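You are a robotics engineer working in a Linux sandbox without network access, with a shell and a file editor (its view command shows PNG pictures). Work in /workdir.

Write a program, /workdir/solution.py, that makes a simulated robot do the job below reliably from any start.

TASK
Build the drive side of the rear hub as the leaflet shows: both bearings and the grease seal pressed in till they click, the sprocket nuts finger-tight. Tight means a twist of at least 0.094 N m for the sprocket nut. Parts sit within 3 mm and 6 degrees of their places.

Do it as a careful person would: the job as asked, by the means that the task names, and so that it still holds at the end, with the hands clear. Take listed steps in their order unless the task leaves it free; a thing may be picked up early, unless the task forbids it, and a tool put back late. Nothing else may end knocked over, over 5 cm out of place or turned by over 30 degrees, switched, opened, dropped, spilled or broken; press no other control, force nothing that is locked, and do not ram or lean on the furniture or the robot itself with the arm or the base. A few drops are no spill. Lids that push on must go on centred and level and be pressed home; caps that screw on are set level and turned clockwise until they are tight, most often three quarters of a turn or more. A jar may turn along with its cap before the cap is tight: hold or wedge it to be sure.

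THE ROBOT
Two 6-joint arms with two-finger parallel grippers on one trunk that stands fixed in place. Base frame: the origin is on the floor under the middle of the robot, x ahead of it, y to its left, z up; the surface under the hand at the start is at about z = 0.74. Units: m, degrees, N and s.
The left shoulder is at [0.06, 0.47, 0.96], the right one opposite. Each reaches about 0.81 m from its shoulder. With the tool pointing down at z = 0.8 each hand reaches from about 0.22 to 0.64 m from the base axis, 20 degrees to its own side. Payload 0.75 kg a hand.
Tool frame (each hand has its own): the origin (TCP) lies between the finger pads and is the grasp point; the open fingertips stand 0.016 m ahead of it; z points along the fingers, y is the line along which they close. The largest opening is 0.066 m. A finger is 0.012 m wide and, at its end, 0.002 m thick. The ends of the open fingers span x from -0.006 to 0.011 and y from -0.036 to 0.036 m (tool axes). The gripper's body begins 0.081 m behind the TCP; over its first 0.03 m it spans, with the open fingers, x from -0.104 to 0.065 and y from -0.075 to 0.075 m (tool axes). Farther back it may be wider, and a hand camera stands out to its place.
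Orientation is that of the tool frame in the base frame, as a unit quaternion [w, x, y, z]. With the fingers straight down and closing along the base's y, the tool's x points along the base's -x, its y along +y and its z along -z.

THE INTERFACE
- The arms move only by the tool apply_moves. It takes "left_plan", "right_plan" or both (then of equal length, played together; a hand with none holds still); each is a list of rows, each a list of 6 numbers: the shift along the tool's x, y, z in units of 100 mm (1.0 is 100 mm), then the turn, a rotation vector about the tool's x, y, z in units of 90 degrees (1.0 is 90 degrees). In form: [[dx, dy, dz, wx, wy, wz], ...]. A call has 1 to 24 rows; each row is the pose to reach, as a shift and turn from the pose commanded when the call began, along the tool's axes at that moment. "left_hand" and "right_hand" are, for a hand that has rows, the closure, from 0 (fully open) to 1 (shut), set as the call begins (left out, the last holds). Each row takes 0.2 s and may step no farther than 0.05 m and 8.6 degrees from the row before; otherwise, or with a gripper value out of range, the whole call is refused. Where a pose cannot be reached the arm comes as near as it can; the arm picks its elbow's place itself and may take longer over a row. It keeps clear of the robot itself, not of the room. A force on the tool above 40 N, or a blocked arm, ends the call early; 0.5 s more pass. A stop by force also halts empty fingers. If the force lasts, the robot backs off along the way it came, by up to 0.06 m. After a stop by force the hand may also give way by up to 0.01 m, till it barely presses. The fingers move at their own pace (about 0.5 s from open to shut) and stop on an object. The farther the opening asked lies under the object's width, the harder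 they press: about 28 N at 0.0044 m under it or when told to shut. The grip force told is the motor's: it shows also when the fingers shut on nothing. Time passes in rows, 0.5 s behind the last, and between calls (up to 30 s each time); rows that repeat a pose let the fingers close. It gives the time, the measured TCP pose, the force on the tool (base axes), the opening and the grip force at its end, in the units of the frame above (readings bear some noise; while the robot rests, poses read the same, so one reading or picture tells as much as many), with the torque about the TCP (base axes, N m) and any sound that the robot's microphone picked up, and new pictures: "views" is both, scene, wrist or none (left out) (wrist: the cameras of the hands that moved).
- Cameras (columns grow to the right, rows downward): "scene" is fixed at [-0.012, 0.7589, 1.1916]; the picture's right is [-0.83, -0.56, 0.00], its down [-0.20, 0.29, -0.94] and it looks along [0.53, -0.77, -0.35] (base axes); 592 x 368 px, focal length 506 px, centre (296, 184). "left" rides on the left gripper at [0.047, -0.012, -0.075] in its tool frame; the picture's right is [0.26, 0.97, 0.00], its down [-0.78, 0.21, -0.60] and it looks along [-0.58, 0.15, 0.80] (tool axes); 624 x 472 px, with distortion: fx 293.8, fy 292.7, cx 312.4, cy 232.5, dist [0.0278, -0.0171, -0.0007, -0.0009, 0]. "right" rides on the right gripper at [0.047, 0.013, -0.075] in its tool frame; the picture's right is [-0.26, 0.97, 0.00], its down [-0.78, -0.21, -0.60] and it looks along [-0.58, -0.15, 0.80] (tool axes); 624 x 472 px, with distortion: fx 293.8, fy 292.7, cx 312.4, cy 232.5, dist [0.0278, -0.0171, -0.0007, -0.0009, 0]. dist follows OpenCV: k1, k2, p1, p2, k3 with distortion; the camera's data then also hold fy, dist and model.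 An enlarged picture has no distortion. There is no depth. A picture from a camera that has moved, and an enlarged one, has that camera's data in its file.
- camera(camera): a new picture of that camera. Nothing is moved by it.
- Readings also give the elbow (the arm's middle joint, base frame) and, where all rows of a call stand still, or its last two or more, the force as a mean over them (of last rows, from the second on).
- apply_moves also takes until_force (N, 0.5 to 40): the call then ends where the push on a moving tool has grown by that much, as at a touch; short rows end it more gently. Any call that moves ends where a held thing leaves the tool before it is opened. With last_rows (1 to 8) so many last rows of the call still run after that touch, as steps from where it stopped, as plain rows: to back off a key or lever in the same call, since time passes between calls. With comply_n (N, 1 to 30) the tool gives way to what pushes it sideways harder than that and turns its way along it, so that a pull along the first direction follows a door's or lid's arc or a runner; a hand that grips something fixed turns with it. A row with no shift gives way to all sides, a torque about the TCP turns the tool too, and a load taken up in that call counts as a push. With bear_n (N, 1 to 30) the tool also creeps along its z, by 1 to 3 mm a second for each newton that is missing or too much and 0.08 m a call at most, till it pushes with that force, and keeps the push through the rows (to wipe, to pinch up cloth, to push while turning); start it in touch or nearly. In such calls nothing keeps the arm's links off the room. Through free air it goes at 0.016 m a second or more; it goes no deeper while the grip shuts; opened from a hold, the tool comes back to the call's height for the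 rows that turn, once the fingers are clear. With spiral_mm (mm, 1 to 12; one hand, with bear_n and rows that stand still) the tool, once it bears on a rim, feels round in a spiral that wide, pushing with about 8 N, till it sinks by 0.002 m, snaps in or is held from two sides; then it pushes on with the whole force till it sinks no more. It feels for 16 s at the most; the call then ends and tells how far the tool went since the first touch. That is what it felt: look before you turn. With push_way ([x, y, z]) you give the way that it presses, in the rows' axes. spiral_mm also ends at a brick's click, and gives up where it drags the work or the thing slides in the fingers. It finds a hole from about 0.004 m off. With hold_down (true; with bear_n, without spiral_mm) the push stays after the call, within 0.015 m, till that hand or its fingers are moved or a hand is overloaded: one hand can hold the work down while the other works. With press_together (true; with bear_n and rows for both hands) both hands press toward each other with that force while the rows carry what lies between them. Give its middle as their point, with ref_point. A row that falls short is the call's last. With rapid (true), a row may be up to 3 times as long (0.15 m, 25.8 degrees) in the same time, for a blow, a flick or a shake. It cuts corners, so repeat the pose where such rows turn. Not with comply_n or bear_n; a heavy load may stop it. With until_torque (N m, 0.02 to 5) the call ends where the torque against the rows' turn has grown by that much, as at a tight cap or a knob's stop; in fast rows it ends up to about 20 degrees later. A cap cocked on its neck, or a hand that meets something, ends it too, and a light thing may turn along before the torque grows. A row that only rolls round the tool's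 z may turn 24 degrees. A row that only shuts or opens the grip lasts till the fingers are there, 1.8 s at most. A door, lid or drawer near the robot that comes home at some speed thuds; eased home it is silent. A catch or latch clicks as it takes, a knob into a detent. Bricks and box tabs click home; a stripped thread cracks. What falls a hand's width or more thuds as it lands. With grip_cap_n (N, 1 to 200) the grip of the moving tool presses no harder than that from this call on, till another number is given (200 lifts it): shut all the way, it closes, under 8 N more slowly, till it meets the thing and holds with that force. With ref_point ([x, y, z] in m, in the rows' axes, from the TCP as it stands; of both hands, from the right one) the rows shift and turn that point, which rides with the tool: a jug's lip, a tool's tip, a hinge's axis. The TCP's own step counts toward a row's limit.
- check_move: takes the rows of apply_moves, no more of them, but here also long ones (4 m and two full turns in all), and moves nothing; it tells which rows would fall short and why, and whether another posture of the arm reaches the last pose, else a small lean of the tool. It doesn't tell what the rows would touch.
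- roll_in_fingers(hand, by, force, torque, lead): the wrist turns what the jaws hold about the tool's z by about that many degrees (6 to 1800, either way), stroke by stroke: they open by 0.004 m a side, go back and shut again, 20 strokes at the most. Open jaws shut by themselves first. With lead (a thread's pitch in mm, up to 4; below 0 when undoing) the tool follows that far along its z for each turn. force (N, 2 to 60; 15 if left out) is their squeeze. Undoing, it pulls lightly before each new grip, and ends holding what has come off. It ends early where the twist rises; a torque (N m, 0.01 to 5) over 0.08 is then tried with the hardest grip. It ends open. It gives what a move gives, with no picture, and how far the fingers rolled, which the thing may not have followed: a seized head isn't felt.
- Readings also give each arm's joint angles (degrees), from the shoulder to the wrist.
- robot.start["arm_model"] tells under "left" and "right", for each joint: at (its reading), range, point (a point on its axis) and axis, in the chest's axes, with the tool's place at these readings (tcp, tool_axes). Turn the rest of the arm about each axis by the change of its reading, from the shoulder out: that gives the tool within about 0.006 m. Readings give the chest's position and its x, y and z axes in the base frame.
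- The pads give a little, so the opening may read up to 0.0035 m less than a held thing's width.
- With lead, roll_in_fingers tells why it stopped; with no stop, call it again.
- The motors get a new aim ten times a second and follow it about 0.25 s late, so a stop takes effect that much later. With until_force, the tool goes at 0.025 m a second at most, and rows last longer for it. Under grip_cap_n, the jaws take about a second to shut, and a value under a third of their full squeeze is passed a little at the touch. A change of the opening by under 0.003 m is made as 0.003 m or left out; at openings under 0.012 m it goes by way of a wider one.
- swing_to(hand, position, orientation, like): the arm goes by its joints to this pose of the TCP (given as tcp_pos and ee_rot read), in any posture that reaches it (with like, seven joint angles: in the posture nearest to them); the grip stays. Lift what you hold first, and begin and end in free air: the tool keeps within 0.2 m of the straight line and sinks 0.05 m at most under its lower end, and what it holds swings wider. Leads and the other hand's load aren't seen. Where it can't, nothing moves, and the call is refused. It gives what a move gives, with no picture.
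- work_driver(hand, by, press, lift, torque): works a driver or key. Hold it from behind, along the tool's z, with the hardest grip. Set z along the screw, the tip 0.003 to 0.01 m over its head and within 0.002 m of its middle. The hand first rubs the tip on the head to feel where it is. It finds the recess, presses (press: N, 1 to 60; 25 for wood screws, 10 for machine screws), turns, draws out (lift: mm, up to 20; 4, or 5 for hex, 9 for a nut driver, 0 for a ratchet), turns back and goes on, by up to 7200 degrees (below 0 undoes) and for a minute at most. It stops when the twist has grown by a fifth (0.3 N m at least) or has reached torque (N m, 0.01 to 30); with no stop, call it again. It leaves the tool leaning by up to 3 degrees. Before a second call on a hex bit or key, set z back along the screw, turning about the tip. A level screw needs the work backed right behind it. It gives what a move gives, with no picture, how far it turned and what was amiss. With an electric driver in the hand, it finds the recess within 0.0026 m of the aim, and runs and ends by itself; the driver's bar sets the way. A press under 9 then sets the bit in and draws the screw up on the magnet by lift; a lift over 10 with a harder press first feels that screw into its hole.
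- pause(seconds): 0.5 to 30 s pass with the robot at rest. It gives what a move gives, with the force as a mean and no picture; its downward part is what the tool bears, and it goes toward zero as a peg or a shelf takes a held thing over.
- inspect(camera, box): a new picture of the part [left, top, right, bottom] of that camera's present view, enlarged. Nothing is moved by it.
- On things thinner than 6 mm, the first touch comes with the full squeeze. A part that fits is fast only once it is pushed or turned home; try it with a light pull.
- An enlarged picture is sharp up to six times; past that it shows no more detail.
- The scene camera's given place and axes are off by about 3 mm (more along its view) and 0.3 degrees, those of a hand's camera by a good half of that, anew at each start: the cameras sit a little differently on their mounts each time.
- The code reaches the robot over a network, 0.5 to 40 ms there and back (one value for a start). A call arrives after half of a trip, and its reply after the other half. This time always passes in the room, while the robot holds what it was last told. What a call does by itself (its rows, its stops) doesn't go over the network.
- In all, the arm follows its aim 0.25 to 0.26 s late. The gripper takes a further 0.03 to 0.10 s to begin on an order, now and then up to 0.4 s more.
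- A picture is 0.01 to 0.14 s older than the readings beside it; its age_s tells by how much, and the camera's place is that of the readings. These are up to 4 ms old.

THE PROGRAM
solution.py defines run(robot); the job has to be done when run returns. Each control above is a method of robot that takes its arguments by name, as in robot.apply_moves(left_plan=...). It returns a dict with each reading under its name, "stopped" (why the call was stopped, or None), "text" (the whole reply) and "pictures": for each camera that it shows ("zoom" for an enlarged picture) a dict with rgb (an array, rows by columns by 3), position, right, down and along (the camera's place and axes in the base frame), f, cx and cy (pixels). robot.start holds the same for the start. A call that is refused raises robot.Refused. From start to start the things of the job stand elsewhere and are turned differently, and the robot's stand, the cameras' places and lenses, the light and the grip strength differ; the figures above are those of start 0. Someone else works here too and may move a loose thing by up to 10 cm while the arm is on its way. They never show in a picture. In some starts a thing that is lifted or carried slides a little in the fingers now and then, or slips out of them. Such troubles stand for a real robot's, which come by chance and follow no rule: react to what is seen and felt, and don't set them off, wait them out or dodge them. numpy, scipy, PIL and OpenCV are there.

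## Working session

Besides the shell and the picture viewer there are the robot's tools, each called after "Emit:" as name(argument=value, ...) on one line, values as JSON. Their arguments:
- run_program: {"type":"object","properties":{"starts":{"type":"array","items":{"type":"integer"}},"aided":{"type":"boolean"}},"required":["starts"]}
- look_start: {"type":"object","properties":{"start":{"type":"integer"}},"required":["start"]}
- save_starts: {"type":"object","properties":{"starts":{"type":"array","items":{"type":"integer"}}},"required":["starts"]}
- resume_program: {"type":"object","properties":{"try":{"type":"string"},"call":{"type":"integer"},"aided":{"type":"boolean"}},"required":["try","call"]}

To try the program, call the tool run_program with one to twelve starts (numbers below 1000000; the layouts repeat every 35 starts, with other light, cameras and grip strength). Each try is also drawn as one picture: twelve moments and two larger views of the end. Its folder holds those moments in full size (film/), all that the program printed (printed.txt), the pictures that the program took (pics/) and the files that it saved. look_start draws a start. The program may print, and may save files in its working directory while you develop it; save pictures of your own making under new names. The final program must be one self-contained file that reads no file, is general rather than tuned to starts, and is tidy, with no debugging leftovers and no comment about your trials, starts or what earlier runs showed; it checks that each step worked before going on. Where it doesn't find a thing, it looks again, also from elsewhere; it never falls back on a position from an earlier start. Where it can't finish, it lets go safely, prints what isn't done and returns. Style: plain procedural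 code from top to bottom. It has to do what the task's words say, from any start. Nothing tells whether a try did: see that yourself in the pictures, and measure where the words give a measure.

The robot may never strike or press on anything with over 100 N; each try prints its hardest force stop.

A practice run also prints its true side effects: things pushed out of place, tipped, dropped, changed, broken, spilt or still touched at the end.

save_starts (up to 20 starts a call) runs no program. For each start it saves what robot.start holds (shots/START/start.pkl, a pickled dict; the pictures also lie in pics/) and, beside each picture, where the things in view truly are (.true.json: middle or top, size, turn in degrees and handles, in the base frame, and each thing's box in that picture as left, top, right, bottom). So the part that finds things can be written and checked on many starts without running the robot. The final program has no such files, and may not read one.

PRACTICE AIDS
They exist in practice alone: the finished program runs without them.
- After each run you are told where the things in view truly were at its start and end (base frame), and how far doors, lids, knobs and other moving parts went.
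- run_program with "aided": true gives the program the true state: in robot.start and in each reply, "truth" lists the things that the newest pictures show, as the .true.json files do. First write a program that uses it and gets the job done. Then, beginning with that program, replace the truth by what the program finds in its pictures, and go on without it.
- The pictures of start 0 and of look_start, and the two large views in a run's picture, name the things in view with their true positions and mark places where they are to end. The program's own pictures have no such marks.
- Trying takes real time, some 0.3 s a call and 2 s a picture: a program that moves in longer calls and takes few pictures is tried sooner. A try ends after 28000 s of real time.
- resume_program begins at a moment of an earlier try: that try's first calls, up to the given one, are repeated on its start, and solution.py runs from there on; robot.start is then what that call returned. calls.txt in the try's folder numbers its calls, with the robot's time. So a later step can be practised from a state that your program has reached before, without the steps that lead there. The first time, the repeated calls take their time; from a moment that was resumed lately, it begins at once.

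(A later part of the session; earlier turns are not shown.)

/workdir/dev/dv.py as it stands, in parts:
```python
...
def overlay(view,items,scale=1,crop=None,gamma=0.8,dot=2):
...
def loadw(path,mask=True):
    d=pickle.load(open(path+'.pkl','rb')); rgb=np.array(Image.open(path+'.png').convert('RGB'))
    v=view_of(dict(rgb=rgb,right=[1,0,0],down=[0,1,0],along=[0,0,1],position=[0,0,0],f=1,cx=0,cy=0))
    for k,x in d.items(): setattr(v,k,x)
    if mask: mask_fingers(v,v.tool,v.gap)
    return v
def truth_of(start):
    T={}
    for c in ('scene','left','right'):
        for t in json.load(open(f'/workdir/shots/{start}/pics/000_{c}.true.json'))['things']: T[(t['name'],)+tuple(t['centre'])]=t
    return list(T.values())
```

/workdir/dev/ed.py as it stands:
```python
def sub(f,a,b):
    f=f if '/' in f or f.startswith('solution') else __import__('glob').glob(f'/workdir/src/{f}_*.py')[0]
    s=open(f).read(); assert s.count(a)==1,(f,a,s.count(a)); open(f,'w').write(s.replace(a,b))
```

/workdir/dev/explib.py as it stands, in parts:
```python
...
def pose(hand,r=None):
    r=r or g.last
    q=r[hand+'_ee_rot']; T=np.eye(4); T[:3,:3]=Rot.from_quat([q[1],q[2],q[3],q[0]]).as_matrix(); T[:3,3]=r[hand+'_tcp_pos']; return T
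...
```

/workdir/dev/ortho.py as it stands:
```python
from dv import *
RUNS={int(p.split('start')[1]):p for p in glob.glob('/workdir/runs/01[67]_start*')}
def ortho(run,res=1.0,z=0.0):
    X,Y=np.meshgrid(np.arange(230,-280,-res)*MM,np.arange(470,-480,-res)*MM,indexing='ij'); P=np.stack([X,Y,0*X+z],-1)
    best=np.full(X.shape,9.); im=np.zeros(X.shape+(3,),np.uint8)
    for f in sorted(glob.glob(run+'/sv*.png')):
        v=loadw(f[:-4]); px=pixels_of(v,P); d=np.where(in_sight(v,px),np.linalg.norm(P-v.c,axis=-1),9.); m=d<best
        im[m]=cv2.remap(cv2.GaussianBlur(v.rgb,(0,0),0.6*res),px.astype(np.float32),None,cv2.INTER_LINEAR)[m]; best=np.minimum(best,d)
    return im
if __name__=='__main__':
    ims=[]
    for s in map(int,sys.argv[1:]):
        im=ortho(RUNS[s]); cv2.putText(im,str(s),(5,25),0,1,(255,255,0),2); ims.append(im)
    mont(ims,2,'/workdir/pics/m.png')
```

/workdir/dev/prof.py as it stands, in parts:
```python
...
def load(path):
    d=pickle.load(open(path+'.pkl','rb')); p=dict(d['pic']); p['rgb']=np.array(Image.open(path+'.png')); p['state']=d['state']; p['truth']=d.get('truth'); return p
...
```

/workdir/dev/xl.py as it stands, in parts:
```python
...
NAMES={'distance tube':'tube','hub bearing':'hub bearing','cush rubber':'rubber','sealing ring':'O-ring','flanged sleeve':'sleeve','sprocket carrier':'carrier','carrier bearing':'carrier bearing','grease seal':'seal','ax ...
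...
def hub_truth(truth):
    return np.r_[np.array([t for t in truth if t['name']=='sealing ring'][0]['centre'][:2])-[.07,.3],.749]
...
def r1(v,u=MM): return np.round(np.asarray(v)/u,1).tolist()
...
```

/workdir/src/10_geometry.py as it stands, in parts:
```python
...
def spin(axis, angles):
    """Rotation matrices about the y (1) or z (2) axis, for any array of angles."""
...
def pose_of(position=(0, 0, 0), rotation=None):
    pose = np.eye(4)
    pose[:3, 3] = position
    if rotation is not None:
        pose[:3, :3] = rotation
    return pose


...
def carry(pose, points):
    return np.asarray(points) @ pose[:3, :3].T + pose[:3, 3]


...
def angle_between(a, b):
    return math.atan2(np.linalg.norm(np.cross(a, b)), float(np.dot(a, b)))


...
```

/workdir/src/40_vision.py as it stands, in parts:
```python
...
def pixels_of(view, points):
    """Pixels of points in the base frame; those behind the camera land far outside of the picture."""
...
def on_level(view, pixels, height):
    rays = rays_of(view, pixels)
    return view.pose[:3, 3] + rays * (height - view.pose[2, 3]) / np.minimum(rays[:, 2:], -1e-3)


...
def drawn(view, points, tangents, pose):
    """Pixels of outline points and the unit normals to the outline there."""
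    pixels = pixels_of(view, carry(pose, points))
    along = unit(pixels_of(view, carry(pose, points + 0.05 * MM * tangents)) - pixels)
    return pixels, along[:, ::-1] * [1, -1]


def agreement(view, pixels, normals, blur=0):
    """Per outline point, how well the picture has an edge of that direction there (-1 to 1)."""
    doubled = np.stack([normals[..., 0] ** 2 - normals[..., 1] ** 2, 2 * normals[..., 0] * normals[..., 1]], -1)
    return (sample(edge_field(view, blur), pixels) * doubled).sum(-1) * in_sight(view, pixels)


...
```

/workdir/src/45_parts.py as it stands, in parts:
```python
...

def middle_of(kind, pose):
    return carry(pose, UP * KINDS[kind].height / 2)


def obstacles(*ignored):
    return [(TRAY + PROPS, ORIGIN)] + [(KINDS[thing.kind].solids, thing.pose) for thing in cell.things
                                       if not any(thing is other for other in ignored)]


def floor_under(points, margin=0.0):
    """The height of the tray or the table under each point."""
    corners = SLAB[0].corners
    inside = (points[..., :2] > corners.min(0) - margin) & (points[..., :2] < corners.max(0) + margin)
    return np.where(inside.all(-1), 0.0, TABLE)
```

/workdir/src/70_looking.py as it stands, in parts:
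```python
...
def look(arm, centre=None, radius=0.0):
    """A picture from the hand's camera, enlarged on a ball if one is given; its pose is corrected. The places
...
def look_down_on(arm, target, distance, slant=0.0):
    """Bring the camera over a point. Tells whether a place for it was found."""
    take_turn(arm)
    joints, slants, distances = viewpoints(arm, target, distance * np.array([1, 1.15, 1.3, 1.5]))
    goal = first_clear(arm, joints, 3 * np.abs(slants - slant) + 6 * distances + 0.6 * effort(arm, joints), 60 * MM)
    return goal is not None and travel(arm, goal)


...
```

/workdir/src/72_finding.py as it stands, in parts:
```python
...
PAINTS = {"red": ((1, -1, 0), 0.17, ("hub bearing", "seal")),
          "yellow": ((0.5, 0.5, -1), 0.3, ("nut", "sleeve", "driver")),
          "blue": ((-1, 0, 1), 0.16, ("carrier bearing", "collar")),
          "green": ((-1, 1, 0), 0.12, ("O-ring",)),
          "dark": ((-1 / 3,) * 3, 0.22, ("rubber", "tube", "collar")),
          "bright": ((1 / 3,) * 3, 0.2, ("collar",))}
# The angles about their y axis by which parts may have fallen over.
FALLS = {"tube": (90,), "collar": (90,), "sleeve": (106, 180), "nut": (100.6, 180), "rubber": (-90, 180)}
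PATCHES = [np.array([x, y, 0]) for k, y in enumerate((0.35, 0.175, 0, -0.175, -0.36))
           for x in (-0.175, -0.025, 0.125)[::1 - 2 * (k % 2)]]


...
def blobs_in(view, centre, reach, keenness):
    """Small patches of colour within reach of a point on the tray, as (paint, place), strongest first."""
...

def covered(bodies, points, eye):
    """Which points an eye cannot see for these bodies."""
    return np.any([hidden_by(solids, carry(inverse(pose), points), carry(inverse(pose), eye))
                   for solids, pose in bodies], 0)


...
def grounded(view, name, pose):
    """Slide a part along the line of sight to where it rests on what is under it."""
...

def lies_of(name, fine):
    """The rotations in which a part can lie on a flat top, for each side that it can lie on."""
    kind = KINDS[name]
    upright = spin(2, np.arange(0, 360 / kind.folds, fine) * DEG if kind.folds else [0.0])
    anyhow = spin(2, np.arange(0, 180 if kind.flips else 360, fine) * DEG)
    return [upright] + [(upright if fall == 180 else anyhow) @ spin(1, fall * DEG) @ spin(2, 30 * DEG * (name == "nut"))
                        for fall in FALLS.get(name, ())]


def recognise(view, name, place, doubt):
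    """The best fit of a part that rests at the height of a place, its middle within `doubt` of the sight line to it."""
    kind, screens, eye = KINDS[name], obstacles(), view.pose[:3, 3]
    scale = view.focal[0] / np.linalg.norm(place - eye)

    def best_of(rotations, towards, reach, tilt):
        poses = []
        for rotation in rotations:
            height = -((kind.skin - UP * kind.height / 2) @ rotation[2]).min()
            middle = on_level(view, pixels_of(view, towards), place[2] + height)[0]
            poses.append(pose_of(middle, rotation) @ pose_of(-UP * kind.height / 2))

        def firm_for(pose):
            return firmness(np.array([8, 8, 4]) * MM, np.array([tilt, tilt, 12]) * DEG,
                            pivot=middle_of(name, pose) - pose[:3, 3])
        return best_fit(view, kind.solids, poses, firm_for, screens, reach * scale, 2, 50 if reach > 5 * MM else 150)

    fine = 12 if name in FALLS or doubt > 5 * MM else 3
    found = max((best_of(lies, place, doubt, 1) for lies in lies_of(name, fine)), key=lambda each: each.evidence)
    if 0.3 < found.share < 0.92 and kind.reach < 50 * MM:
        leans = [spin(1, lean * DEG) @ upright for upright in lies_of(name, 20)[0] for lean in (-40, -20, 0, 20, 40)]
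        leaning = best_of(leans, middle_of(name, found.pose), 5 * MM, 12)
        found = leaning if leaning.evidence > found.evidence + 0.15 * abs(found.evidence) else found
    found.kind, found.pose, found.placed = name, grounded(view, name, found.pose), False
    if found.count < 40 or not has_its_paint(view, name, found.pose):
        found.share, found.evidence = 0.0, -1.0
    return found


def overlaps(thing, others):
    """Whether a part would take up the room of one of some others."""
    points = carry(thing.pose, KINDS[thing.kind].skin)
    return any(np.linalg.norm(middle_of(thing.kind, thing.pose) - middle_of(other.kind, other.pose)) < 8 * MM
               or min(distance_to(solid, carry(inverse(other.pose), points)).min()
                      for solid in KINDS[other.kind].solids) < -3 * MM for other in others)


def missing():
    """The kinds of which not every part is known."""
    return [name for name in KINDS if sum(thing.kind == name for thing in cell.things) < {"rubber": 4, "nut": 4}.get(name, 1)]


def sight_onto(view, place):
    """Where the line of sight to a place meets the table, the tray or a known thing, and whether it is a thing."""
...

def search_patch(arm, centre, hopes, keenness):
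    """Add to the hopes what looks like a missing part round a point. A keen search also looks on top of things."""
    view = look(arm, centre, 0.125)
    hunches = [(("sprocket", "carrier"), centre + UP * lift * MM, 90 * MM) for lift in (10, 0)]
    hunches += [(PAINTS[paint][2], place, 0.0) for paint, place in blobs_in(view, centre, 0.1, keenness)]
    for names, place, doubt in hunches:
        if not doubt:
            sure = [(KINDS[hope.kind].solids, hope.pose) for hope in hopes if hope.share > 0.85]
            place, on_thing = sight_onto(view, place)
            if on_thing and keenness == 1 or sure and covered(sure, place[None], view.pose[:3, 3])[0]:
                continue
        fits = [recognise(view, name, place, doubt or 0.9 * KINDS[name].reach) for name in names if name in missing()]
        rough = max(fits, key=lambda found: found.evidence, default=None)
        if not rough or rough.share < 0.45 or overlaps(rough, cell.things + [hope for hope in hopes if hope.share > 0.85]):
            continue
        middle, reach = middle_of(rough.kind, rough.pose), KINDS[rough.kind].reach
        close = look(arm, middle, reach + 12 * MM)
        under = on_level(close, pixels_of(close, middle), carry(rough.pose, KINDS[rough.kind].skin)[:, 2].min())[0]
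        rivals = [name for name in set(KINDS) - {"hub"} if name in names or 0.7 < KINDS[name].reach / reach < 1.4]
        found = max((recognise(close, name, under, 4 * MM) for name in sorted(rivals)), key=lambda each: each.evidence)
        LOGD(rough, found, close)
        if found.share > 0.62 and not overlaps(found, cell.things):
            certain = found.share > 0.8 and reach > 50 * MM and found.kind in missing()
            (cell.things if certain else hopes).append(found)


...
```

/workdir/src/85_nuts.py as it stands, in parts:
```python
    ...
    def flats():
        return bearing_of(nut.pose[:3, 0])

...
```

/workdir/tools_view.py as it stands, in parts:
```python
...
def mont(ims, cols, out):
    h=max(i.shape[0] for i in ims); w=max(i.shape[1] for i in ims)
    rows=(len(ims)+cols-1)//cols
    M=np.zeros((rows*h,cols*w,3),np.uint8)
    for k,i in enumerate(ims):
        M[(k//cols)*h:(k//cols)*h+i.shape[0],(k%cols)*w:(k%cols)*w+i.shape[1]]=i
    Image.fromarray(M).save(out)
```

```bash
cd /workdir; cat src/80_handling.py src/85_nuts.py; head -c 1500 src/30_hand_shape.py | head -12; tail -25 src/30_hand_shape.py | cut -c1-160
```

```text
# ---------------------------------------------------------------- picking up and setting down

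def hover_over(arm, tool, balls, heights):
    """Joint readings for the lowest clear pose above a pose of the tool."""
    joints = np.array([within_reach(arm, shifted(tool, way_up(tool) * height)) for height in heights])
    room = room_for(arm, joints, balls, obstacles(arm.held), 8 * MM)
    return joints[room.argmax()]


def see_resting(arm, thing):
    """Measure from close by where a part lies. Tells whether it is still there."""
    kind, middle = KINDS[thing.kind], middle_of(thing.kind, thing.pose)
    view = look(arm, middle, kind.reach + 9 * MM)
    firm = firmness(np.array([3, 3, 2]) * MM, np.array([1, 1, 5]) * DEG, pivot=middle - thing.pose[:3, 3])
    found = fit(view, kind.solids, thing.pose, firm, obstacles(thing), search=view.focal[0] * 0.04,
                reaches=(10, 6, 4, 3))
    if found.share > 0.6:
        sunk = UP * (middle - middle_of(thing.kind, found.pose))[2]
        thing.pose, arm.true.shoulder = shifted(found.pose, sunk), arm.true.shoulder + sunk
    return found.share > 0.6


def see_held(arm):
    """Measure how the part lies in the hand, in which it may have swung. Tells whether it is still there."""
    kind = KINDS[arm.held.kind]
    view = look(arm, middle_of(arm.held.kind, tool_of(arm) @ arm.grasp), kind.reach + 5 * MM)
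    pinch, best, squash = TIP - UP * 4 * MM, None, np.eye(4)
    if arm.held.kind == "seal":
        squash[:3, :3] -= (1 - arm.gap / arm.width) * np.outer(arm.grasp[1, :3], arm.grasp[1, :3])
    for swing in np.array([0, 10, -10, 22, -22, 36, -36]) * DEG:
        pose = view.tool @ pose_of(pinch, spin(1, swing)) @ pose_of(-pinch) @ arm.grasp
        firm = firmness(np.array([2, 0.5, 2]) * MM, np.array([1.5, 5, 1.5]) * DEG, view.tool[:3, :3],
                        carry(view.tool, pinch) - pose[:3, 3])
        found = fit(view, kind.solids, pose @ squash, firm, search=view.focal[0] * 0.035, reaches=(12, 7, 4, 3))
        best = found if best is None or found.share > best.share + 0.03 else best
        if best.share > 0.72:
            break
    if best.share > 0.55:
        arm.grasp = inverse(view.tool) @ best.pose @ np.linalg.inv(squash)
    return best.share > 0.55


def pick_up(arm, thing, number):
    """Take a part, whose pose is already turned to suit the grip of that number, and lift it."""
    kind = KINDS[thing.kind]
    grasp, width = kind.grips[number], kind.widths[number]
    take_turn(arm)
    goal = hover_over(arm, thing.pose @ grasp, hand_cloud(WIDEST), np.array([35, 50, 70, 90, 120]) * MM)
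    travel(arm, goal, **open_to(arm, WIDEST))
    if not see_resting(arm, thing):
        return False
    tool = thing.pose @ grasp
    grip(arm, width + SLACK)
    near = shifted(tool, way_up(tool) * 12 * MM)
    slide(arm, near)
    settle(arm, near, aside=1.2 * MM, along=4 * MM)
    slide(arm, shifted(tool, UP * 1 * MM), pace=5 * MM)
    settle(arm, tool, aside=1.2 * MM, along=0.8 * MM)
    if thing.kind == "O-ring":
        slide(arm, tool @ pose_of(UP * 4.5 * MM), pace=2 * MM, free=False)
    grip(arm, 0, {"O-ring": 9, "seal": 7}.get(thing.kind, 200))
    if not width - 6 * MM < arm.gap < width + 3 * MM:
        grip(arm, width + SLACK)
        slide(arm, shifted(tool, way_up(tool) * 40 * MM))
        return False
    arm.held, arm.grasp, arm.width = thing, inverse(tool_of(arm)) @ thing.pose, width
    arm.grasp[1, 3] += inverse(grasp)[1, 3] - arm.grasp[1, 3]
    slide(arm, shifted(tool_of(arm), UP * 30 * MM), pace=8 * MM)
    return see_held(arm)


def register(arm, base, point):
    """Shift the arm's frame so that a point of the hub or the carrier is where it is known to be, and note how
    that body is turned."""
    kind = KINDS[base.kind]
    view = look(arm, carry(base.pose, UP * 0.6 * kind.height), 80 * MM)
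    if arm.held:
        arm.held.pose = view.tool @ arm.grasp
    firm = firmness(3 * MM, np.array([0.3, 0.3, 1.5]) * DEG, pivot=point - base.pose[:3, 3])
    found = fit(view, kind.solids, base.pose, firm, obstacles(base), search=view.focal[0] * 0.035, reaches=(7, 4, 3))
    if found.share > 0.5:
        turned = turn_vector(found.pose[:3, :3] @ base.pose[:3, :3].T)[2]
        spot = carry(inverse(base.pose), point)
        base.pose = nudged(base.pose, np.r_[np.zeros(5), turned])
        arm.true.shoulder = arm.true.shoulder + carry(base.pose, spot) - carry(found.pose, spot)
    return found.share > 0.5


def bearing_load(arm, point, force):
    """The joint torques that press a point of the hand straight down."""
    return -force * jacobian(arm.true, arm.joints, carry(tool_of(arm), point))[2]


def set_down(arm, base, place, seat, release):
    """Lower the held part toward its place on a base, work it in past the seat's entry with a twist, and let go
    `release` above that place."""
    thing = arm.held
    foot = carry(inverse(place), np.r_[middle_of(thing.kind, place)[:2], carry(place, KINDS[thing.kind].skin)[:, 2].min()])

    def spot():
        return carry(base.pose @ place, foot)

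    def tool_for(rise, twist=0.0):
        at = spot() + UP * rise + lead
        return pose_of(at, spin(2, twist)) @ pose_of(-spot()) @ base.pose @ place @ inverse(arm.grasp)

    def off_now():
        return carry(tool_of(arm) @ arm.grasp, foot) - spot()

    def hover(rise, aside, along):
        settle(arm, tool_for(rise), carry(arm.grasp, foot), aside, along)

    def work_down(rise, rows, force):
        rises = np.linspace(off_now()[2], rise, rows + 1)[1:]
        twists = seat.twist * np.sin(np.arange(1, rows + 1) * 60 * DEG)
        follow(arm, [within_reach(arm, tool_for(*row)) for row in zip(rises, twists)], free=False,
               load=bearing_load(arm, carry(arm.grasp, foot), force))

    over, entry, lead = seat.over - spot()[2], seat.entry - spot()[2], np.zeros(3)
    depth = min(entry - release, 6 * MM)
    travel(arm, within_reach(arm, tool_for(over + 16 * MM)))
    hover(max(off_now()[2], over + 8 * MM), 1.5 * MM, 4 * MM)
    for attempt in range(10):
        register(arm, base, spot() + UP * entry)
        if not see_held(arm):
            return False
        if off_now()[2] > entry + 20 * MM:
            hover(over + 6 * MM, 1 * MM, 3 * MM)
            slide(arm, tool_for(entry + 8 * MM), pace=5 * MM)
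            register(arm, base, spot() + UP * entry)
        hover(entry + 2.3 * MM, 0.5 * MM, 1.3 * MM)
        slide(arm, tool_for(entry - 1.2 * MM), pace=1.5 * MM, free=False)
        landed = off_now()
        lead = 0.7 * lead - 0.4 * landed * [1, 1, 0] if attempt % 2 else lead
        for force in (1.0, 2.5):
            if off_now()[2] > entry - 0.7 * depth:
                work_down(max(min(off_now()[2], entry) - 1 * MM, entry - depth), 12, force)
        see_held(arm)
        print('   in', np.round((landed - UP * entry) / MM, 1), np.round((off_now() - UP * entry) / MM, 1), round(depth / MM, 1))
        if off_now()[2] < entry - 0.6 * depth or thing.kind == "seal" and np.hypot(*off_now()[:2]) < 0.5 * MM:
            break
        slide(arm, tool_for(entry + 6 * MM), pace=4 * MM, free=False)
    else:
        return False
    lead = np.zeros(3)
    for force in (0.0, 2.0):
        if off_now()[2] > release + 3 * MM:
            work_down(release + 1 * MM, 6 * math.ceil((off_now()[2] - release) / (14 * MM)), force)
    print('   rise', round(off_now()[2] / MM, 1), round(release / MM, 1))
    let_go(arm, base.pose @ place)
    return True


def put_on_tray(arm, pose):
    """Set the held part down on the tray, and look where it has come to lie."""
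    thing = arm.held
    travel(arm, within_reach(arm, shifted(pose, UP * 25 * MM) @ inverse(arm.grasp)))
    if not see_held(arm):
        return False
    tool = pose @ inverse(arm.grasp)
    slide(arm, shifted(tool, UP * 8 * MM), pace=6 * MM)
    settle(arm, shifted(tool, UP * 6 * MM), aside=2 * MM, along=2 * MM)
    slide(arm, shifted(tool, -UP * 3 * MM), pace=2 * MM, free=False)
    follow(arm, [arm.joints], free=False)
    lying = tool_of(arm) @ arm.grasp
    let_go(arm, rested(KINDS[thing.kind], pose[:3, :3], middle_of(thing.kind, lying)), way_up(tool))
    return see_resting(arm, thing)


def let_go(arm, pose, way=UP):
    arm.held.pose, arm.held = pose, None
    grip(arm, arm.width + SLACK)
    slide(arm, shifted(tool_of(arm), way * 45 * MM), pace=7 * MM)
    grip(arm, WIDEST)


def plan_press(thing, spots, level, gap):
    """The best arm, tool pose and leading corner for pushing one of some spots down to a level, with the fingertips
    `gap` apart about it, and how far that is."""
    azimuth, tilt, roll = (grid.ravel() * DEG for grid in np.meshgrid(range(0, 360, 10), range(9, 58, 3), (0, 180)))
    tools = np.tile(np.eye(4), (len(tilt), 1, 1))
    tools[:, :3, :3] = spin(2, azimuth) @ spin(1, math.pi - tilt) @ spin(2, roll)
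    toes = TOES[(tools[:, 2, :3] @ TOES.T).argmin(1)]
    for spot in spots:
        tools[:, :3, 3] = np.r_[spot[:2], level] - np.einsum("nij,nj->ni", tools[:, :3, :3], toes)
        costs = np.array([posture_cost(arm, tools, gap) + 4 * np.sin(tilt) ** 2 + 0.7 * arm.parked for arm in cell.arms])
        order = np.argsort(costs, axis=None)[:min(150, np.isfinite(costs).sum())]
        for side, k in np.array(np.unravel_index(order, costs.shape)).T:
            arm = cell.arms[side]
            path = joints_for(arm.true, np.array([shifted(tools[k], UP * rise * MM) for rise in (1, 12, 25, 45)]))
            if room_for(arm, path, hand_cloud(gap), obstacles(thing), 3 * MM).min() > 0.8 * MM:
                return arm, tools[k], toes[k], spot[2] - level
    return None


def press(base, plan, gap, forces):
    """Press as planned, harder and harder until something clicks. Returns the arm that did it."""
    arm, tool, toe, proud = plan
    point, clicks = carry(tool, toe), cell.clicks
    take_turn(arm)
    travel(arm, within_reach(arm, shifted(tool, UP * (proud + 40 * MM))), **open_to(arm, WIDEST))
    register(arm, base, point)
    grip(arm, gap)
    near = shifted(tool, UP * (proud + 6 * MM))
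    slide(arm, shifted(near, UP * 10 * MM), pace=8 * MM)
    settle(arm, near, toe, aside=0.8 * MM, along=3 * MM)
    slide(arm, shifted(near, -UP * 7 * MM), pace=3 * MM, free=False)
    for force in forces:
        for _ in range(6):
            height = carry(tool_of(arm), toe)[2]
            joints = within_reach(arm, shifted(tool, UP * max(height - point[2] - 0.5 * MM, -1 * MM)))
            went = follow(arm, [joints], free=False, load=bearing_load(arm, toe, force))
            if not went or not point[2] + 1 * MM < carry(tool_of(arm), toe)[2] < height - 1 * MM:
                break
        if cell.clicks > clicks or not went:
            break
    print('   pressed', force, np.round(miss_of(arm, tool, toe) / np.r_[[MM] * 3, [DEG] * 3], 1))
    follow(arm, [arm.joints], free=False)
    slide(arm, shifted(tool, UP * (proud + 45 * MM)), pace=8 * MM)
    grip(arm, WIDEST)
    return arm


def see_placed(arm, thing, base, place, seat):
    """Find a part at or over its place. Tells whether it was seen."""
    kind, goal = KINDS[thing.kind], base.pose @ place
    register(arm, base, middle_of(thing.kind, goal))
    goal, screens = base.pose @ place, obstacles(thing)
    middle = middle_of(thing.kind, goal)

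    def firm_for(pose):
        return firmness(2 * MM, np.array([5, 5, 3]) * DEG, pivot=middle_of(thing.kind, pose) - pose[:3, 3])

    view = look(arm, middle, kind.reach + 12 * MM)
    found = fit(view, kind.solids, goal, firm_for(goal), screens, view.focal[0] * 0.015, (7, 4, 3))
    if found.share < 0.75:
        highest = seat.entry + kind.height / 2 - middle[2]
        view = look(arm, middle + UP * highest / 2, kind.reach + highest / 2 + 8 * MM)
        leans = [np.zeros(3)] + [heading(k * 45 * DEG) * tilt * DEG for k in range(8) for tilt in (11, 24)]
        poses = [pose_of(middle + UP * rise, turn(lean)) @ pose_of(-middle) @ goal
                 for rise in np.arange(0, highest + 3 * MM, 4 * MM) for lean in leans]
        found = max(found, best_fit(view, kind.solids, poses, firm_for, screens, view.focal[0] * 0.03),
                    key=lambda each: each.share)
    if found.share > 0.55:
        thing.pose = found.pose
    print('   seen', thing.kind, round(found.share, 2), found.count, np.round(step_between(goal, found.pose) / np.r_[[MM] * 3, [DEG] * 3], 1))
    return found.share > 0.55


def push_home(arm, thing, base, place, seat):
    """Look at a part that was let go, and push down what stands up until it lies in its place. A press fit must
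    also have clicked."""
    kind, clicks = KINDS[thing.kind], cell.clicks
    for attempt in range(8):
        if arm is None or not see_placed(arm, thing, base, place, seat):
            return False
        goal, middle = base.pose @ place, middle_of(thing.kind, thing.pose)
        spots, level = carry(thing.pose, kind.spots), goal[2, 3] + kind.spots[0, 2]
        aside, top = np.hypot(*(middle - middle_of(thing.kind, goal))[:2]), spots[:, 2].max()
        if top < level + seat.proud and aside < 2.5 * MM and (cell.clicks > clicks or not seat.press):
            return True
        if attempt == 7 or aside > 9 * MM:
            return False
        if seat.press and aside < 2.5 * MM and angle_between(thing.pose[:3, 2], UP) < (4 if attempt % 2 else 7) * DEG:
            plan = plan_press(thing, [np.r_[goal[:2, 3], top]], level, seat.press)
            arm = plan and press(base, plan, seat.press, range(8, 29, 4))
        else:
            highest = spots[np.argsort(-spots[:, 2])[:len(spots) // 2]]
            plans = (plan_press(thing, highest, max(level, top - depth * MM), 0.0) for depth in (30, 8, 4, 2))
            plan = next((plan for plan in plans if plan), None)
            arm = plan and press(base, plan, 0.0, (4, 7 + 2 * attempt))


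# ---------------------------------------------------------------- turning nuts
# The studs lie too far off for an upright tool, so the hand leans, and swings about the stud stroke by stroke.

STEP = 5 * DEG
FACE = 60 * DEG
NUT_OPENING = 21 * MM
PITCH = 1.25 * MM
THREAD = 7.7 * MM
TIGHT = 0.094


def plan_strokes(nut, foot):
    """The best arm and grip for turning a nut that ends with its foot at a point, and the bearings of the grip
    from which and to which it swings."""
    grips, _, costs = map(np.array, zip(*pinches(13, (3.5, 5.5), (4, 8), tilts=range(0, 55, 3))))
    bearings = np.arange(0, -2 * math.pi, -STEP)
    tools = np.array([pose_of(foot, spin(2, bearing)) for bearing in bearings]) @ grips[:, None]
    choices = []
    for arm in cell.arms:
        cost, joints = posture_cost(arm, tools, 13 * MM) + costs[:, None], joints_for(arm.true, tools)
        fair = np.isfinite(cost)
        room = room_for(arm, joints[fair], hand_cloud(NUT_OPENING), obstacles(nut), 2.5 * MM) if fair.any() else 0
        cost[fair] += np.where(room > 0.5 * MM, 2.5 - room / MM, np.inf)
        onward = np.where(np.abs(np.roll(joints, -1, 1) - joints).max(-1) < 4 * STEP, np.roll(cost, -1, 1), np.inf)
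        for count in range(1, 13):
            cost = np.maximum(cost, np.roll(onward, 1 - count, 1))
            number, first = np.unravel_index(cost.argmin(), cost.shape)
            choices.append((cost[number, first] + 24 / count - (count == 12), arm, grips[number],
                            bearings[first], bearings[first] - STEP * count))
    cost, *plan = min(choices, key=lambda choice: choice[0])
    return plan if np.isfinite(cost) else None


def see_nut(arm, nut, foot):
    """Measure how a nut stands on its stud. Tells whether it is there."""
    view = look(arm, foot + UP * 8 * MM, 20 * MM)
    poses = [pose_of(foot + UP * rise * MM, spin(2, yaw * DEG)) for rise in (0, 3, 6, 9) for yaw in range(0, 60, 15)]
    firm = firmness(np.array([1.5, 1.5, 3]) * MM, np.array([1, 1, 10]) * DEG)
    found = best_fit(view, KINDS["nut"].solids, poses, lambda _: firm, obstacles(nut), view.focal[0] * 0.025)
    if found.share > 0.6:
        nut.pose = found.pose
    print('   nut', round(found.share, 2), np.round((found.pose[:3, 3] - foot) / MM, 1), round(bearing_of(found.pose[:3, 0]) / DEG % 60))
    return found.share > 0.6


def screw_down(nut, base, stud):
    """Turn a nut down its stud until the shut jaws slip round it. Tells whether it ended low and tight."""
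    plan = plan_strokes(nut, carry(base.pose, stud))
    if plan is None:
        return False
    arm, grasp, first, last = plan
    anchor, at = inverse(grasp)[:3, 3], first
    print('== screw', arm.hand, round(first / DEG % 360), round((first - last) / DEG), 'tilt', round(angle_between(grasp[:3, 2], -UP) / DEG), 'cam', round(grasp[2, 0], 1))

    def tool_for(bearing, rise=0.0):
        """The carrier has some play; aiming a little toward the stud's proper place keeps it in the middle."""
        proper = base.pose[:3, 3] + 50 * MM * heading(round(bearing_of(nut.pose[:3, 3]) / (90 * DEG)) * 90 * DEG)
        pull = np.clip(proper - nut.pose[:3, 3], -0.8 * MM, 0.8 * MM) * [1, 1, 0]
        return pose_of(nut.pose[:3, 3] + pull + UP * rise, spin(2, bearing)) @ grasp

    def seen():
        return see_nut(arm, nut, carry(base.pose, stud))

    def height():
        return nut.pose[2, 3] - carry(base.pose, stud)[2]

    def flats():
        return bearing_of(nut.pose[:3, 0])

    def twist():
        return arm.wrench[5] + np.cross((tool_of(arm) - nut.pose)[:3, 3], arm.wrench[:3])[2]

    def swing(end, gap, push=0.0):
        nonlocal at
        bearings, at = np.linspace(at, end, 1 + math.ceil(abs(end - at) / (7.6 * DEG))), end
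        follow(arm, [within_reach(arm, tool_for(bearing)) for bearing in bearings], gap > 0,
               bearing_load(arm, anchor, push), **open_to(arm, gap))

    def stroke(start, end):
        swing(start, NUT_OPENING)
        settle(arm, tool_for(start), anchor, 1.6 * MM, 1.4 * MM, tries=3)
        swing(end, 0.0, 1.5 * (height() > 6 * MM))
        nut.pose = shifted(nut.pose, -UP * np.clip(height(), 0, PITCH * (start - end) / (2 * math.pi)))

    def holds_fast():
        before, end = flats(), max(last, min(first - 12 * DEG, last + (flats() - 25 * DEG - last) % FACE))
        start = min(first, end + 25 * DEG)
        stroke(start, end)
        wound = twist()
        grip(arm, NUT_OPENING)
        print('   twist', round(wound - twist(), 2), round((start - end) / DEG))
        return seen() and abs(wrapped(flats() - before, FACE)) < 0.3 * (start - end) and wound - twist() > TIGHT

    take_turn(arm)
    travel(arm, within_reach(arm, tool_for(first, 30 * MM)), **open_to(arm, WIDEST))
    register(arm, base, carry(base.pose, stud))
    if not seen():
        return False
    grip(arm, NUT_OPENING)
    slide(arm, tool_for(first), pace=5 * MM)
    tight = False
    for _ in range(14):
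        start = min(first, last + STEP + (flats() - last - STEP) % FACE)
        for _ in range(math.ceil(np.clip(height() / PITCH + 0.2, 0.3, 0.99) * 2 * math.pi / (first - last))):
            stroke(start, last)
            start = first
        grip(arm, NUT_OPENING)
        if not seen():
            break
        tight = height() < 1 * MM and holds_fast()
        if tight:
            break
    slide(arm, tool_for(at, 45 * MM), pace=7 * MM)
    grip(arm, WIDEST)
    return tight


# Cross-sections of a finger in the tool's frame: z, least x, most x, inner y, outer y (from the finger's tip).
FINGER = np.array([(16, -3.5, 8.5, 0, 2), (0, -8, 12, 1, 8.5), (-20, -14.5, 16, 3, 16.5), (-36, -20, 20, 4.5, 23),
                   (-43, -23, 26, 5.2, 25), (-52, -25, 28, 6, 26), (-72, -22, 22, 4, 25)]) * MM


def finger_sections(gap):
    """The corners of those cross-sections, by finger, section and corner."""
    return np.array([[[(x, side * (gap / 2 + y), z) for x in (x0, x1) for y in (y0, y1)]
                      for z, x0, x1, y0, y1 in FINGER] for side in (-1, 1)])

            hull = cv2.convexHull(np.round(np.clip(np.vstack([near, far]), -9000, 9000)).astype(np.int32))
            cv2.fillConvexPoly(view.blind, hull, 1)
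            cv2.polylines(view.blind, [hull], True, 1, margin)


def hand_balls():
    """Balls (x, y, z, radius) that fill one finger, measured from its tip's inner face, and the hand's body."""
    finger = []
    for z in np.array([16, 13.5, 11, 8, 4, 0, -5, -10, -16, -22, -29, -36, -43, -52, -62, -72]) * MM:
        x0, x1, y0, y1 = (np.interp(-z, -FINGER[:, 0], column) for column in FINGER.T[1:])
        finger += [(x, y, z, max(0.0, -0.04 * z)) for x in np.linspace(x0, x1, 5) for y in (y0, y1)]
    body = [(x, y, z, 13) for x in (-16, 16) for y in np.linspace(-67, 67, 9) for z in (-86, -102)]
    body += [(56, y, -85, 18) for y in (-13, 0, 13)]
    body += [(x, y, z, 14) for x, z in ((-58, -118), (-75, -113), (-92, -108), (-102, -121)) for y in (-14, 0, 14)]
    body += [(0, 0, z, 45) for z in (-135, -170, -205)]
    return np.array(finger), np.array(body) * MM


FINGER_BALLS, BODY_BALLS = hand_balls()


def hand_cloud(gap):
    """The balls of the whole hand, for one opening or an array of them."""
    finger = FINGER_BALLS + np.multiply.outer(gap, [[0, 0.5, 0, 0]])
    return np.concatenate([finger, finger * [1, -1, 1, 1], BODY_BALLS + 0 * finger[..., :1, :]], -2)
```

```bash
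cd /workdir/dev; export OMP_NUM_THREADS=1; cat > det2.py <<'E'
from tp import *
s=int(sys.argv[1]); run=RUNS[s]; T,H=pickle.load(open(run+'/truth.pkl','rb')); cell.hub=SimpleNamespace(kind='hub',pose=ORIGIN,placed=True); cell.things=[cell.hub]
t=[t for t in T if t['name']=='rear sprocket'][0]; c=np.array(t['centre'])-H; print(r1(c),t['yaw'])
ims=[]
for f in sorted(glob.glob(run+'/sv*.png')):
    v=loadw(f[:-4])
    if np.abs(v.c-c)[:2].max()>.12: continue
    for lift in (10,0):
        t0=time.process_time(); fo=recognise(v,'sprocket',v.c+UP*lift*MM,.09)
        print(f[-8:],r1(v.c),lift,round(fo.share,2),fo.count,r1(fo.pose[:3,3]),round(time.process_time()-t0,1))
        if lift: ims.append(overlay(v,[(KINDS['sprocket'].solids,fo.pose)],dot=1))
mont(ims,2,'/workdir/pics/m.png')
E
python3 det2.py 0
```

```text
[-107.0, -270.0, 13.0] -90.0
sv10.png [-25.0, -175.0, 0.0] 10 0.17 437 [54.5, -181.3, 0.1] 1.0
sv10.png [-25.0, -175.0, 0.0] 0 0.17 449 [46.9, -191.3, 0.1] 0.9
sv11.png [-175.0, -175.0, 0.0] 10 0.13 436 [-260.4, -168.2, -0.2] 0.9
sv11.png [-175.0, -175.0, 0.0] 0 0.12 519 [-179.1, -205.3, 10.1] 0.9
sv12.png [-175.0, -360.0, 0.0] 10 0.12 541 [-199.7, -344.5, 0.1] 1.0
sv12.png [-175.0, -360.0, 0.0] 0 0.13 485 [-191.8, -295.2, 9.8] 0.9
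sv13.png [-25.0, -360.0, 0.0] 10 0.12 502 [-7.4, -352.9, 0.3] 1.0
sv13.png [-25.0, -360.0, 0.0] 0 0.1 498 [-26.1, -311.1, 9.7] 0.9
```

View /workdir/pics/m.png

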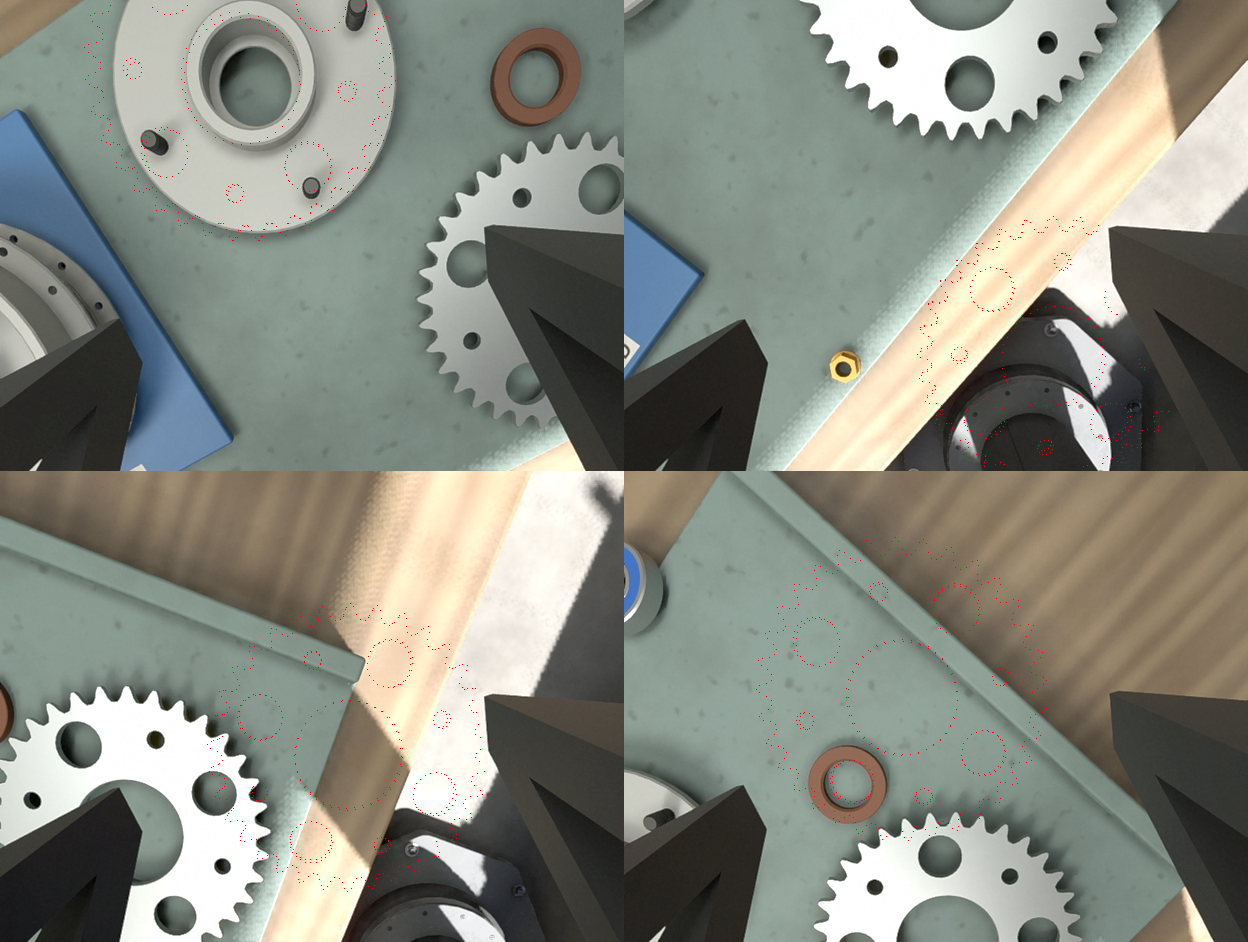

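```bash
cd /workdir/dev; export OMP_NUM_THREADS=1; cat > det2.py <<'E'
from tp import *
ims=[]
for s in (9,4,12,18,5):
  run=RUNS[s]; T,H=pickle.load(open(run+'/truth.pkl','rb')); cell.hub=SimpleNamespace(kind='hub',pose=ORIGIN,placed=True); cell.things=[cell.hub]
  Z=[loadw(f[:-4]) for f in sorted(glob.glob(run+'/z*.png'))]
  for t in T:
    if t['name']!='sprocket nut' or t['tilt']<60: continue
    c=np.array(t['centre'])-H
    for z in Z:
        if np.linalg.norm(z.c-c)<.012:
            t0=time.process_time(); fo=recognise(z,'nut',c*[1,1,0]+UP*floor_under(c),.004)
            print(s,r1(c),t['tilt'],t['yaw'],round(fo.share,2),fo.count,r1(middle_of('nut',fo.pose)),round(angle_between(fo.pose[:3,2],UP)/DEG),round(time.process_time()-t0,1))
            u=pixels_of(z,c); ims.append(overlay(z,[(KINDS['nut'].solids,fo.pose)],scale=2,crop=(u[0]-80,u[1]-80,u[0]+80,u[1]+80),dot=1))
mont(ims,4,'/workdir/pics/m.png')
E
python3 det2.py
```

```text
9 [135.0, 12.0, -3.0] 90 -133.0 0.55 169 [134.3, 11.8, -1.7] 100 0.4
9 [-203.0, -9.0, -3.0] 90 -137.0 0.62 165 [-202.7, -9.3, -1.6] 97 0.4
4 [-206.0, 80.0, -3.0] 90 176.0 0.57 167 [-206.2, 80.9, -1.7] 98 0.4
12 [-201.0, 56.0, -3.0] 90 94.0 0.51 175 [-201.7, 56.1, -1.4] 96 0.3
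```

View /workdir/pics/m.png

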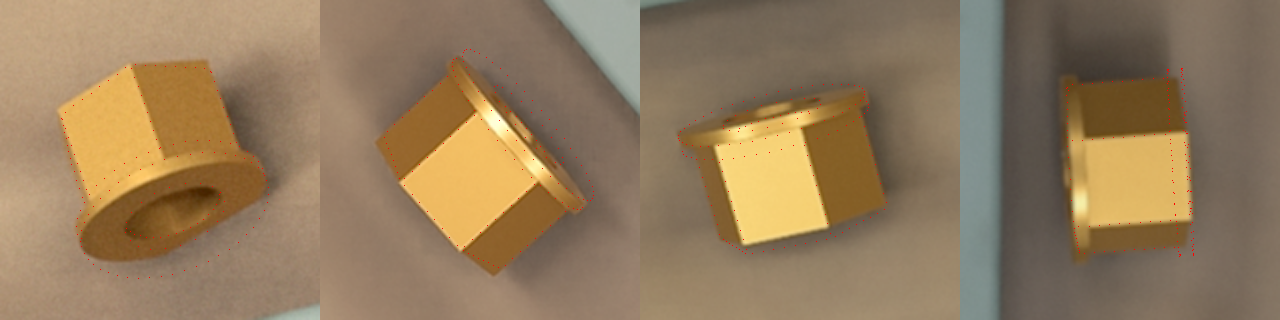

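```bash
cd /workdir/dev; cat > det3.py <<'E'
from tp import *
for s in range(20):
    try: T=truth_of(s)
    except Exception as e: print(s,'none'); continue
    H=hub_truth(T) if any(t['name']=='sealing ring' for t in T) else None
    if H is None: print(s,'no ring'); continue
    print(s,' | '.join(f"{NAMES.get(t['name'],t['name'])} {np.round((np.array(t['centre'])-H)/MM).astype(int).tolist()} t{t['tilt']:.0f} y{t['yaw']:.0f}" for t in T if t['tilt']>3))
E
python3 det3.py
```

```text
0 carrier bearing [127, -305, 4] t22 y-119
1 sleeve [-207, 219, 1] t106 y25 | hub bearing [126, 207, 4] t24 y154 | carrier bearing [124, -354, 5] t25 y-46
2 tube [161, 191, 1] t90 y-88 | collar [142, 235, 3] t90 y91 | hub bearing [-201, 64, 2] t19 y109
3 tube [-228, 254, 1] t90 y90 | sleeve [-198, 121, 3] t36 y-94 | carrier bearing [134, -309, 2] t16 y165
4 sleeve [128, 196, 3] t34 y-146 | seal [123, -325, 3] t25 y3 | nut [-206, 80, -3] t90 y176
5 rubber [-199, 268, 7] t26 y-7 | collar [-201, 63, 5] t30 y-83 | hub bearing [126, 270, 4] t25 y62
6 
7 rubber [-201, 118, 6] t29 y-3
8 hub bearing [127, 313, 4] t24 y-47
9 rubber [-214, 283, 5] t90 y8 | nut [135, 12, -3] t90 y-133 | nut [-203, -9, -3] t90 y-137
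10 rubber [132, 64, 5] t26 y178
11 tube [-219, 17, 1] t90 y-90 | carrier bearing [125, -305, 4] t24 y-144
12 tube [-223, 104, 1] t90 y90 | carrier bearing [129, -293, 3] t20 y-19 | nut [-201, 56, -3] t90 y94
13 rubber [-204, 160, 7] t16 y141 | sleeve [-196, -76, 4] t46 y49
14 
15 rubber [-198, 212, 7] t32 y163 | sleeve [-199, -104, 3] t31 y85 | hub bearing [-193, 130, 5] t31 y112
16 
17 tube [151, 361, 1] t90 y-89 | collar [142, 218, 3] t90 y-89 | hub bearing [-196, 151, 4] t25 y128
18 collar [-208, 220, 3] t90 y91
19 collar [-211, 31, 3] t90 y-89
```

```bash
cd /workdir/dev; cat ed.py; cat > /tmp/e1.py <<'E'
import sys; sys.path.insert(0,'/workdir/dev')
from ed import sub
sub('45','''

def middle_of(kind, pose):''','''# A nut's thin flange doesn't keep it from lying level on one of its flats.
KINDS["nut"].skin = KINDS["nut"].skin[np.hypot(*KINDS["nut"].skin.T[:2]) < 7.6 * MM]


def middle_of(kind, pose):''')
sub('72','''FALLS = {"tube": (90,), "collar": (90,), "sleeve": (106, 180), "nut": (100.6, 180), "rubber": (-90, 180)}
PATCHES = [np.array([x, y, 0]) for k, y in enumerate((0.35, 0.175, 0, -0.175, -0.36))
           for x in (-0.175, -0.025, 0.125)[::1 - 2 * (k % 2)]]
''','''FALLS = {"tube": (90,), "collar": (90,), "sleeve": (106, 180), "nut": (90, 180), "rubber": (-90, -180)}
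# The large parts show as circles: radius, height, and whether the edges there run along the circle or across it.
CIRCLES = {"sprocket": ((27.7, 14, 1), (68.5, 14, -1)), "carrier": ((62.5, 21, 1), (26.9, 38.4, 1), (20.2, 38.7, 1))}
PATCHES = [np.array([x, y, 0]) for k, y in enumerate((-0.36, -0.175, 0, 0.175, 0.35))
           for x in (-0.175, -0.025, 0.125)[::1 - 2 * (k % 2)]]
''')
sub('72','''def covered(bodies''','''def circles_in(view, name, centre, reach):
    """The free place within reach of a point that best shows the circles of a large part, and how well."""
    steps, radial = np.arange(-reach, reach, 3 * MM), spin(2, np.arange(0, 360, 11.25) * DEG)[:, :, 0]
    places, scores = centre + np.stack(np.meshgrid(steps, steps, [0]), -1).reshape(-1, 3), 0.0
    for radius, height, sign in CIRCLES[name]:
        points = places[:, None] + (radius * radial + height * UP) * MM
        pixels, normals = drawn(view, points, np.cross(UP, radial), ORIGIN)
        scores += sign * agreement(view, pixels, normals, 2).mean(1) / len(CIRCLES[name])
    order = np.argsort(-scores)[:300]
    best = order[covered(obstacles()[1:], places[order] + UP * 30 * MM, view.pose[:3, 3]).argmin()]
    return places[best], scores[best]


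def covered(bodies''')
sub('40','''    return pixels, along[:, ::-1] * [1, -1]''','''    return pixels, along[..., ::-1] * [1, -1]''')
s=open('/workdir/src/72_finding.py').read()
s=s[:s.index('def search_patch')]+'''def search_large(arm, centre):
    """Look round a point for the sprocket and the carrier, and from close by at what may be them."""
    view = look(arm)
    for name in sorted(set(CIRCLES) & set(missing())):
        place, score = circles_in(view, name, centre, 0.18)
        if score > 0.07 and look_down_on(arm, place, 0.26):
            close = look(arm, place + UP * 15 * MM, 0.095)
            place = circles_in(close, name, place, 0.02)[0]
            found = recognise(close, name, grounded(close, name, pose_of(place))[:3, 3], 4 * MM)
            if found.share > 0.6 and not overlaps(found, cell.things):
                cell.things.append(found)


def search_patch(arm, centre, hopes, keenness):
    """Add to the hopes what looks like a missing small part round a point. A keen search also looks on top of things."""
    view = look(arm, centre, 0.125)
    for paint, place in blobs_in(view, centre, 0.1, keenness):
        names, sure = PAINTS[paint][2], [hope for hope in hopes if hope.share > 0.85]
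        place, on_thing = sight_onto(view, place)
        if on_thing and keenness == 1 or sure and covered([(KINDS[hope.kind].solids, hope.pose) for hope in sure],
                                                          place[None], view.pose[:3, 3])[0]:
            continue
        fits = [recognise(view, name, place, 0.9 * KINDS[name].reach) for name in names if name in missing()]
        rough = max(fits, key=lambda found: found.evidence, default=None)
        if not rough or rough.share < 0.45 or overlaps(rough, cell.things + sure):
            continue
        middle, reach = middle_of(rough.kind, rough.pose), KINDS[rough.kind].reach
        close = look(arm, middle, reach + 12 * MM)
        under = on_level(close, pixels_of(close, middle), carry(rough.pose, KINDS[rough.kind].skin)[:, 2].min())[0]
        rivals = [name for name in KINDS if name in names or 0.7 < KINDS[name].reach / reach < 1.4]
        found = max((recognise(close, name, under, 4 * MM) for name in rivals), key=lambda each: each.evidence)
        if found.share > 0.62 and not overlaps(found, cell.things):
            hopes.append(found)


def adopt(hopes, least):
    """Take the likeliest of the hopes for the missing parts."""
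    distinct = []
    for hope in sorted(hopes, key=lambda each: -each.evidence):
        if not overlaps(hope, distinct + cell.things):
            distinct.append(hope)
    for hope in sorted(distinct, key=lambda each: -each.share):
        if hope.share > least and hope.kind in missing():
            cell.things.append(hope)


def search(places, keenness, slant=0.0):
    """Look round these places in turn, each with the nearer arm, until no part is missing."""
    hopes = []
    for centre in places:
        arm = min(cell.arms, key=lambda each: np.linalg.norm(each.true.shoulder - centre) + 0.08 * each.parked)
        if set(missing()) & set(CIRCLES) and look_down_on(arm, centre, 0.3, slant):
            search_large(arm, centre)
        if set(missing()) - set(CIRCLES) and look_down_on(arm, centre, 0.3, slant):
            search_patch(arm, centre, hopes, keenness)
            adopt(hopes, 0.85)
    adopt(hopes, 0.62)


def search_again(near):
    """Look for the missing parts from a place outward, and then once more from other sides."""
    places = [near * [1, 1, 0]] + sorted(PATCHES, key=lambda patch: np.linalg.norm(patch - near))
    search(places[:5], 1.2)
    search(places[5:], 1.2)
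    search([place + np.array([30, 50, 0]) * MM for place in places], 1.7, 25 * DEG)
'''
open('/workdir/src/72_finding.py','w').write(s)
sub('72','''    found = max((best_of(lies, place, doubt, 1) for lies''','''    found = max((best_of(lies, place, doubt, 3 if name in CIRCLES else 1) for lies''')
sub('72','''kind.reach < 50 * MM:''','''name not in CIRCLES:''')
sub('72','''@ spin(1, fall * DEG) @ spin(2, 30 * DEG * (name == "nut"))''','''@ lying(name, fall)''')
sub('72','''(upright if fall == 180 else anyhow) @ lying(name, fall)
                        for fall in FALLS.get(name, ())]''','''(upright if abs(fall) == 180 else anyhow) @ lying(name, fall) for fall in FALLS.get(name, ())]''')
sub('72','''def lies_of(name, fine):''','''def lying(name, fall):
    """The rotation of a part that has fallen over by so many degrees; a nut falls on one of its flats."""
    return spin(1, fall * DEG) @ spin(2, 30 * DEG * (name == "nut"))


def lies_of(name, fine):''')
E
python3 /tmp/e1.py; cat > det2.py <<'E'
from tp import *
for s in sorted(RUNS):
  run=RUNS[s]; T,H=pickle.load(open(run+'/truth.pkl','rb')); cell.hub=SimpleNamespace(kind='hub',pose=ORIGIN,placed=True); cell.things=[cell.hub]; out=[]
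  for f in sorted(glob.glob(run+'/sv*.png'))[9:]:
    v=loadw(f[:-4])
    for nm,tn in (('sprocket','rear sprocket'),('carrier','sprocket carrier')):
        c=[np.array(t['centre'])-H for t in T if t['name']==tn][0]
        p,sc=circles_in(v,nm,v.c,.18); ok=np.hypot(*(p-c)[:2])<.008
        out.append(f"{nm[0]}{'+' if ok else '-'}{sc:.2f}")
  print(s,' '.join(out))
  if s>4: break
E
export OMP_NUM_THREADS=1; time python3 det2.py
```

```text
def sub(f,a,b):
    f=f if '/' in f or f.startswith('solution') else __import__('glob').glob(f'/workdir/src/{f}_*.py')[0]
    s=open(f).read(); assert s.count(a)==1,(f,a,s.count(a)); open(f,'w').write(s.replace(a,b))
0 s-0.21 c+0.55 s-0.16 c+0.49 s+0.15 c-0.19 s+0.26 c-0.18 s+0.21 c-0.21 s-0.13 c-0.17
1 s-0.21 c+0.56 s+0.17 c+0.49 s+0.29 c-0.23 s+0.37 c-0.31 s+0.22 c-0.23 s-0.15 c-0.12
2 s-0.16 c+0.51 s+0.17 c+0.48 s+0.25 c-0.20 s+0.26 c-0.16 s-0.18 c-0.24 s-0.16 c-0.24
3 s-0.19 c+0.56 s+0.19 c+0.50 s+0.18 c-0.14 s+0.23 c-0.16 s+0.20 c-0.16 s-0.14 c-0.16
4 s-0.16 c+0.56 s-0.16 c+0.50 s+0.19 c-0.12 s+0.37 c-0.30 s+0.19 c-0.26 s-0.20 c-0.30
5 s-0.15 c+0.63 s-0.13 c+0.41 s+0.14 c-0.13 s+0.25 c-0.14 s+0.23 c-0.25 s-0.10 c-0.22
real	0m17.100s
user	0m16.622s
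sys	0m0.843s
```

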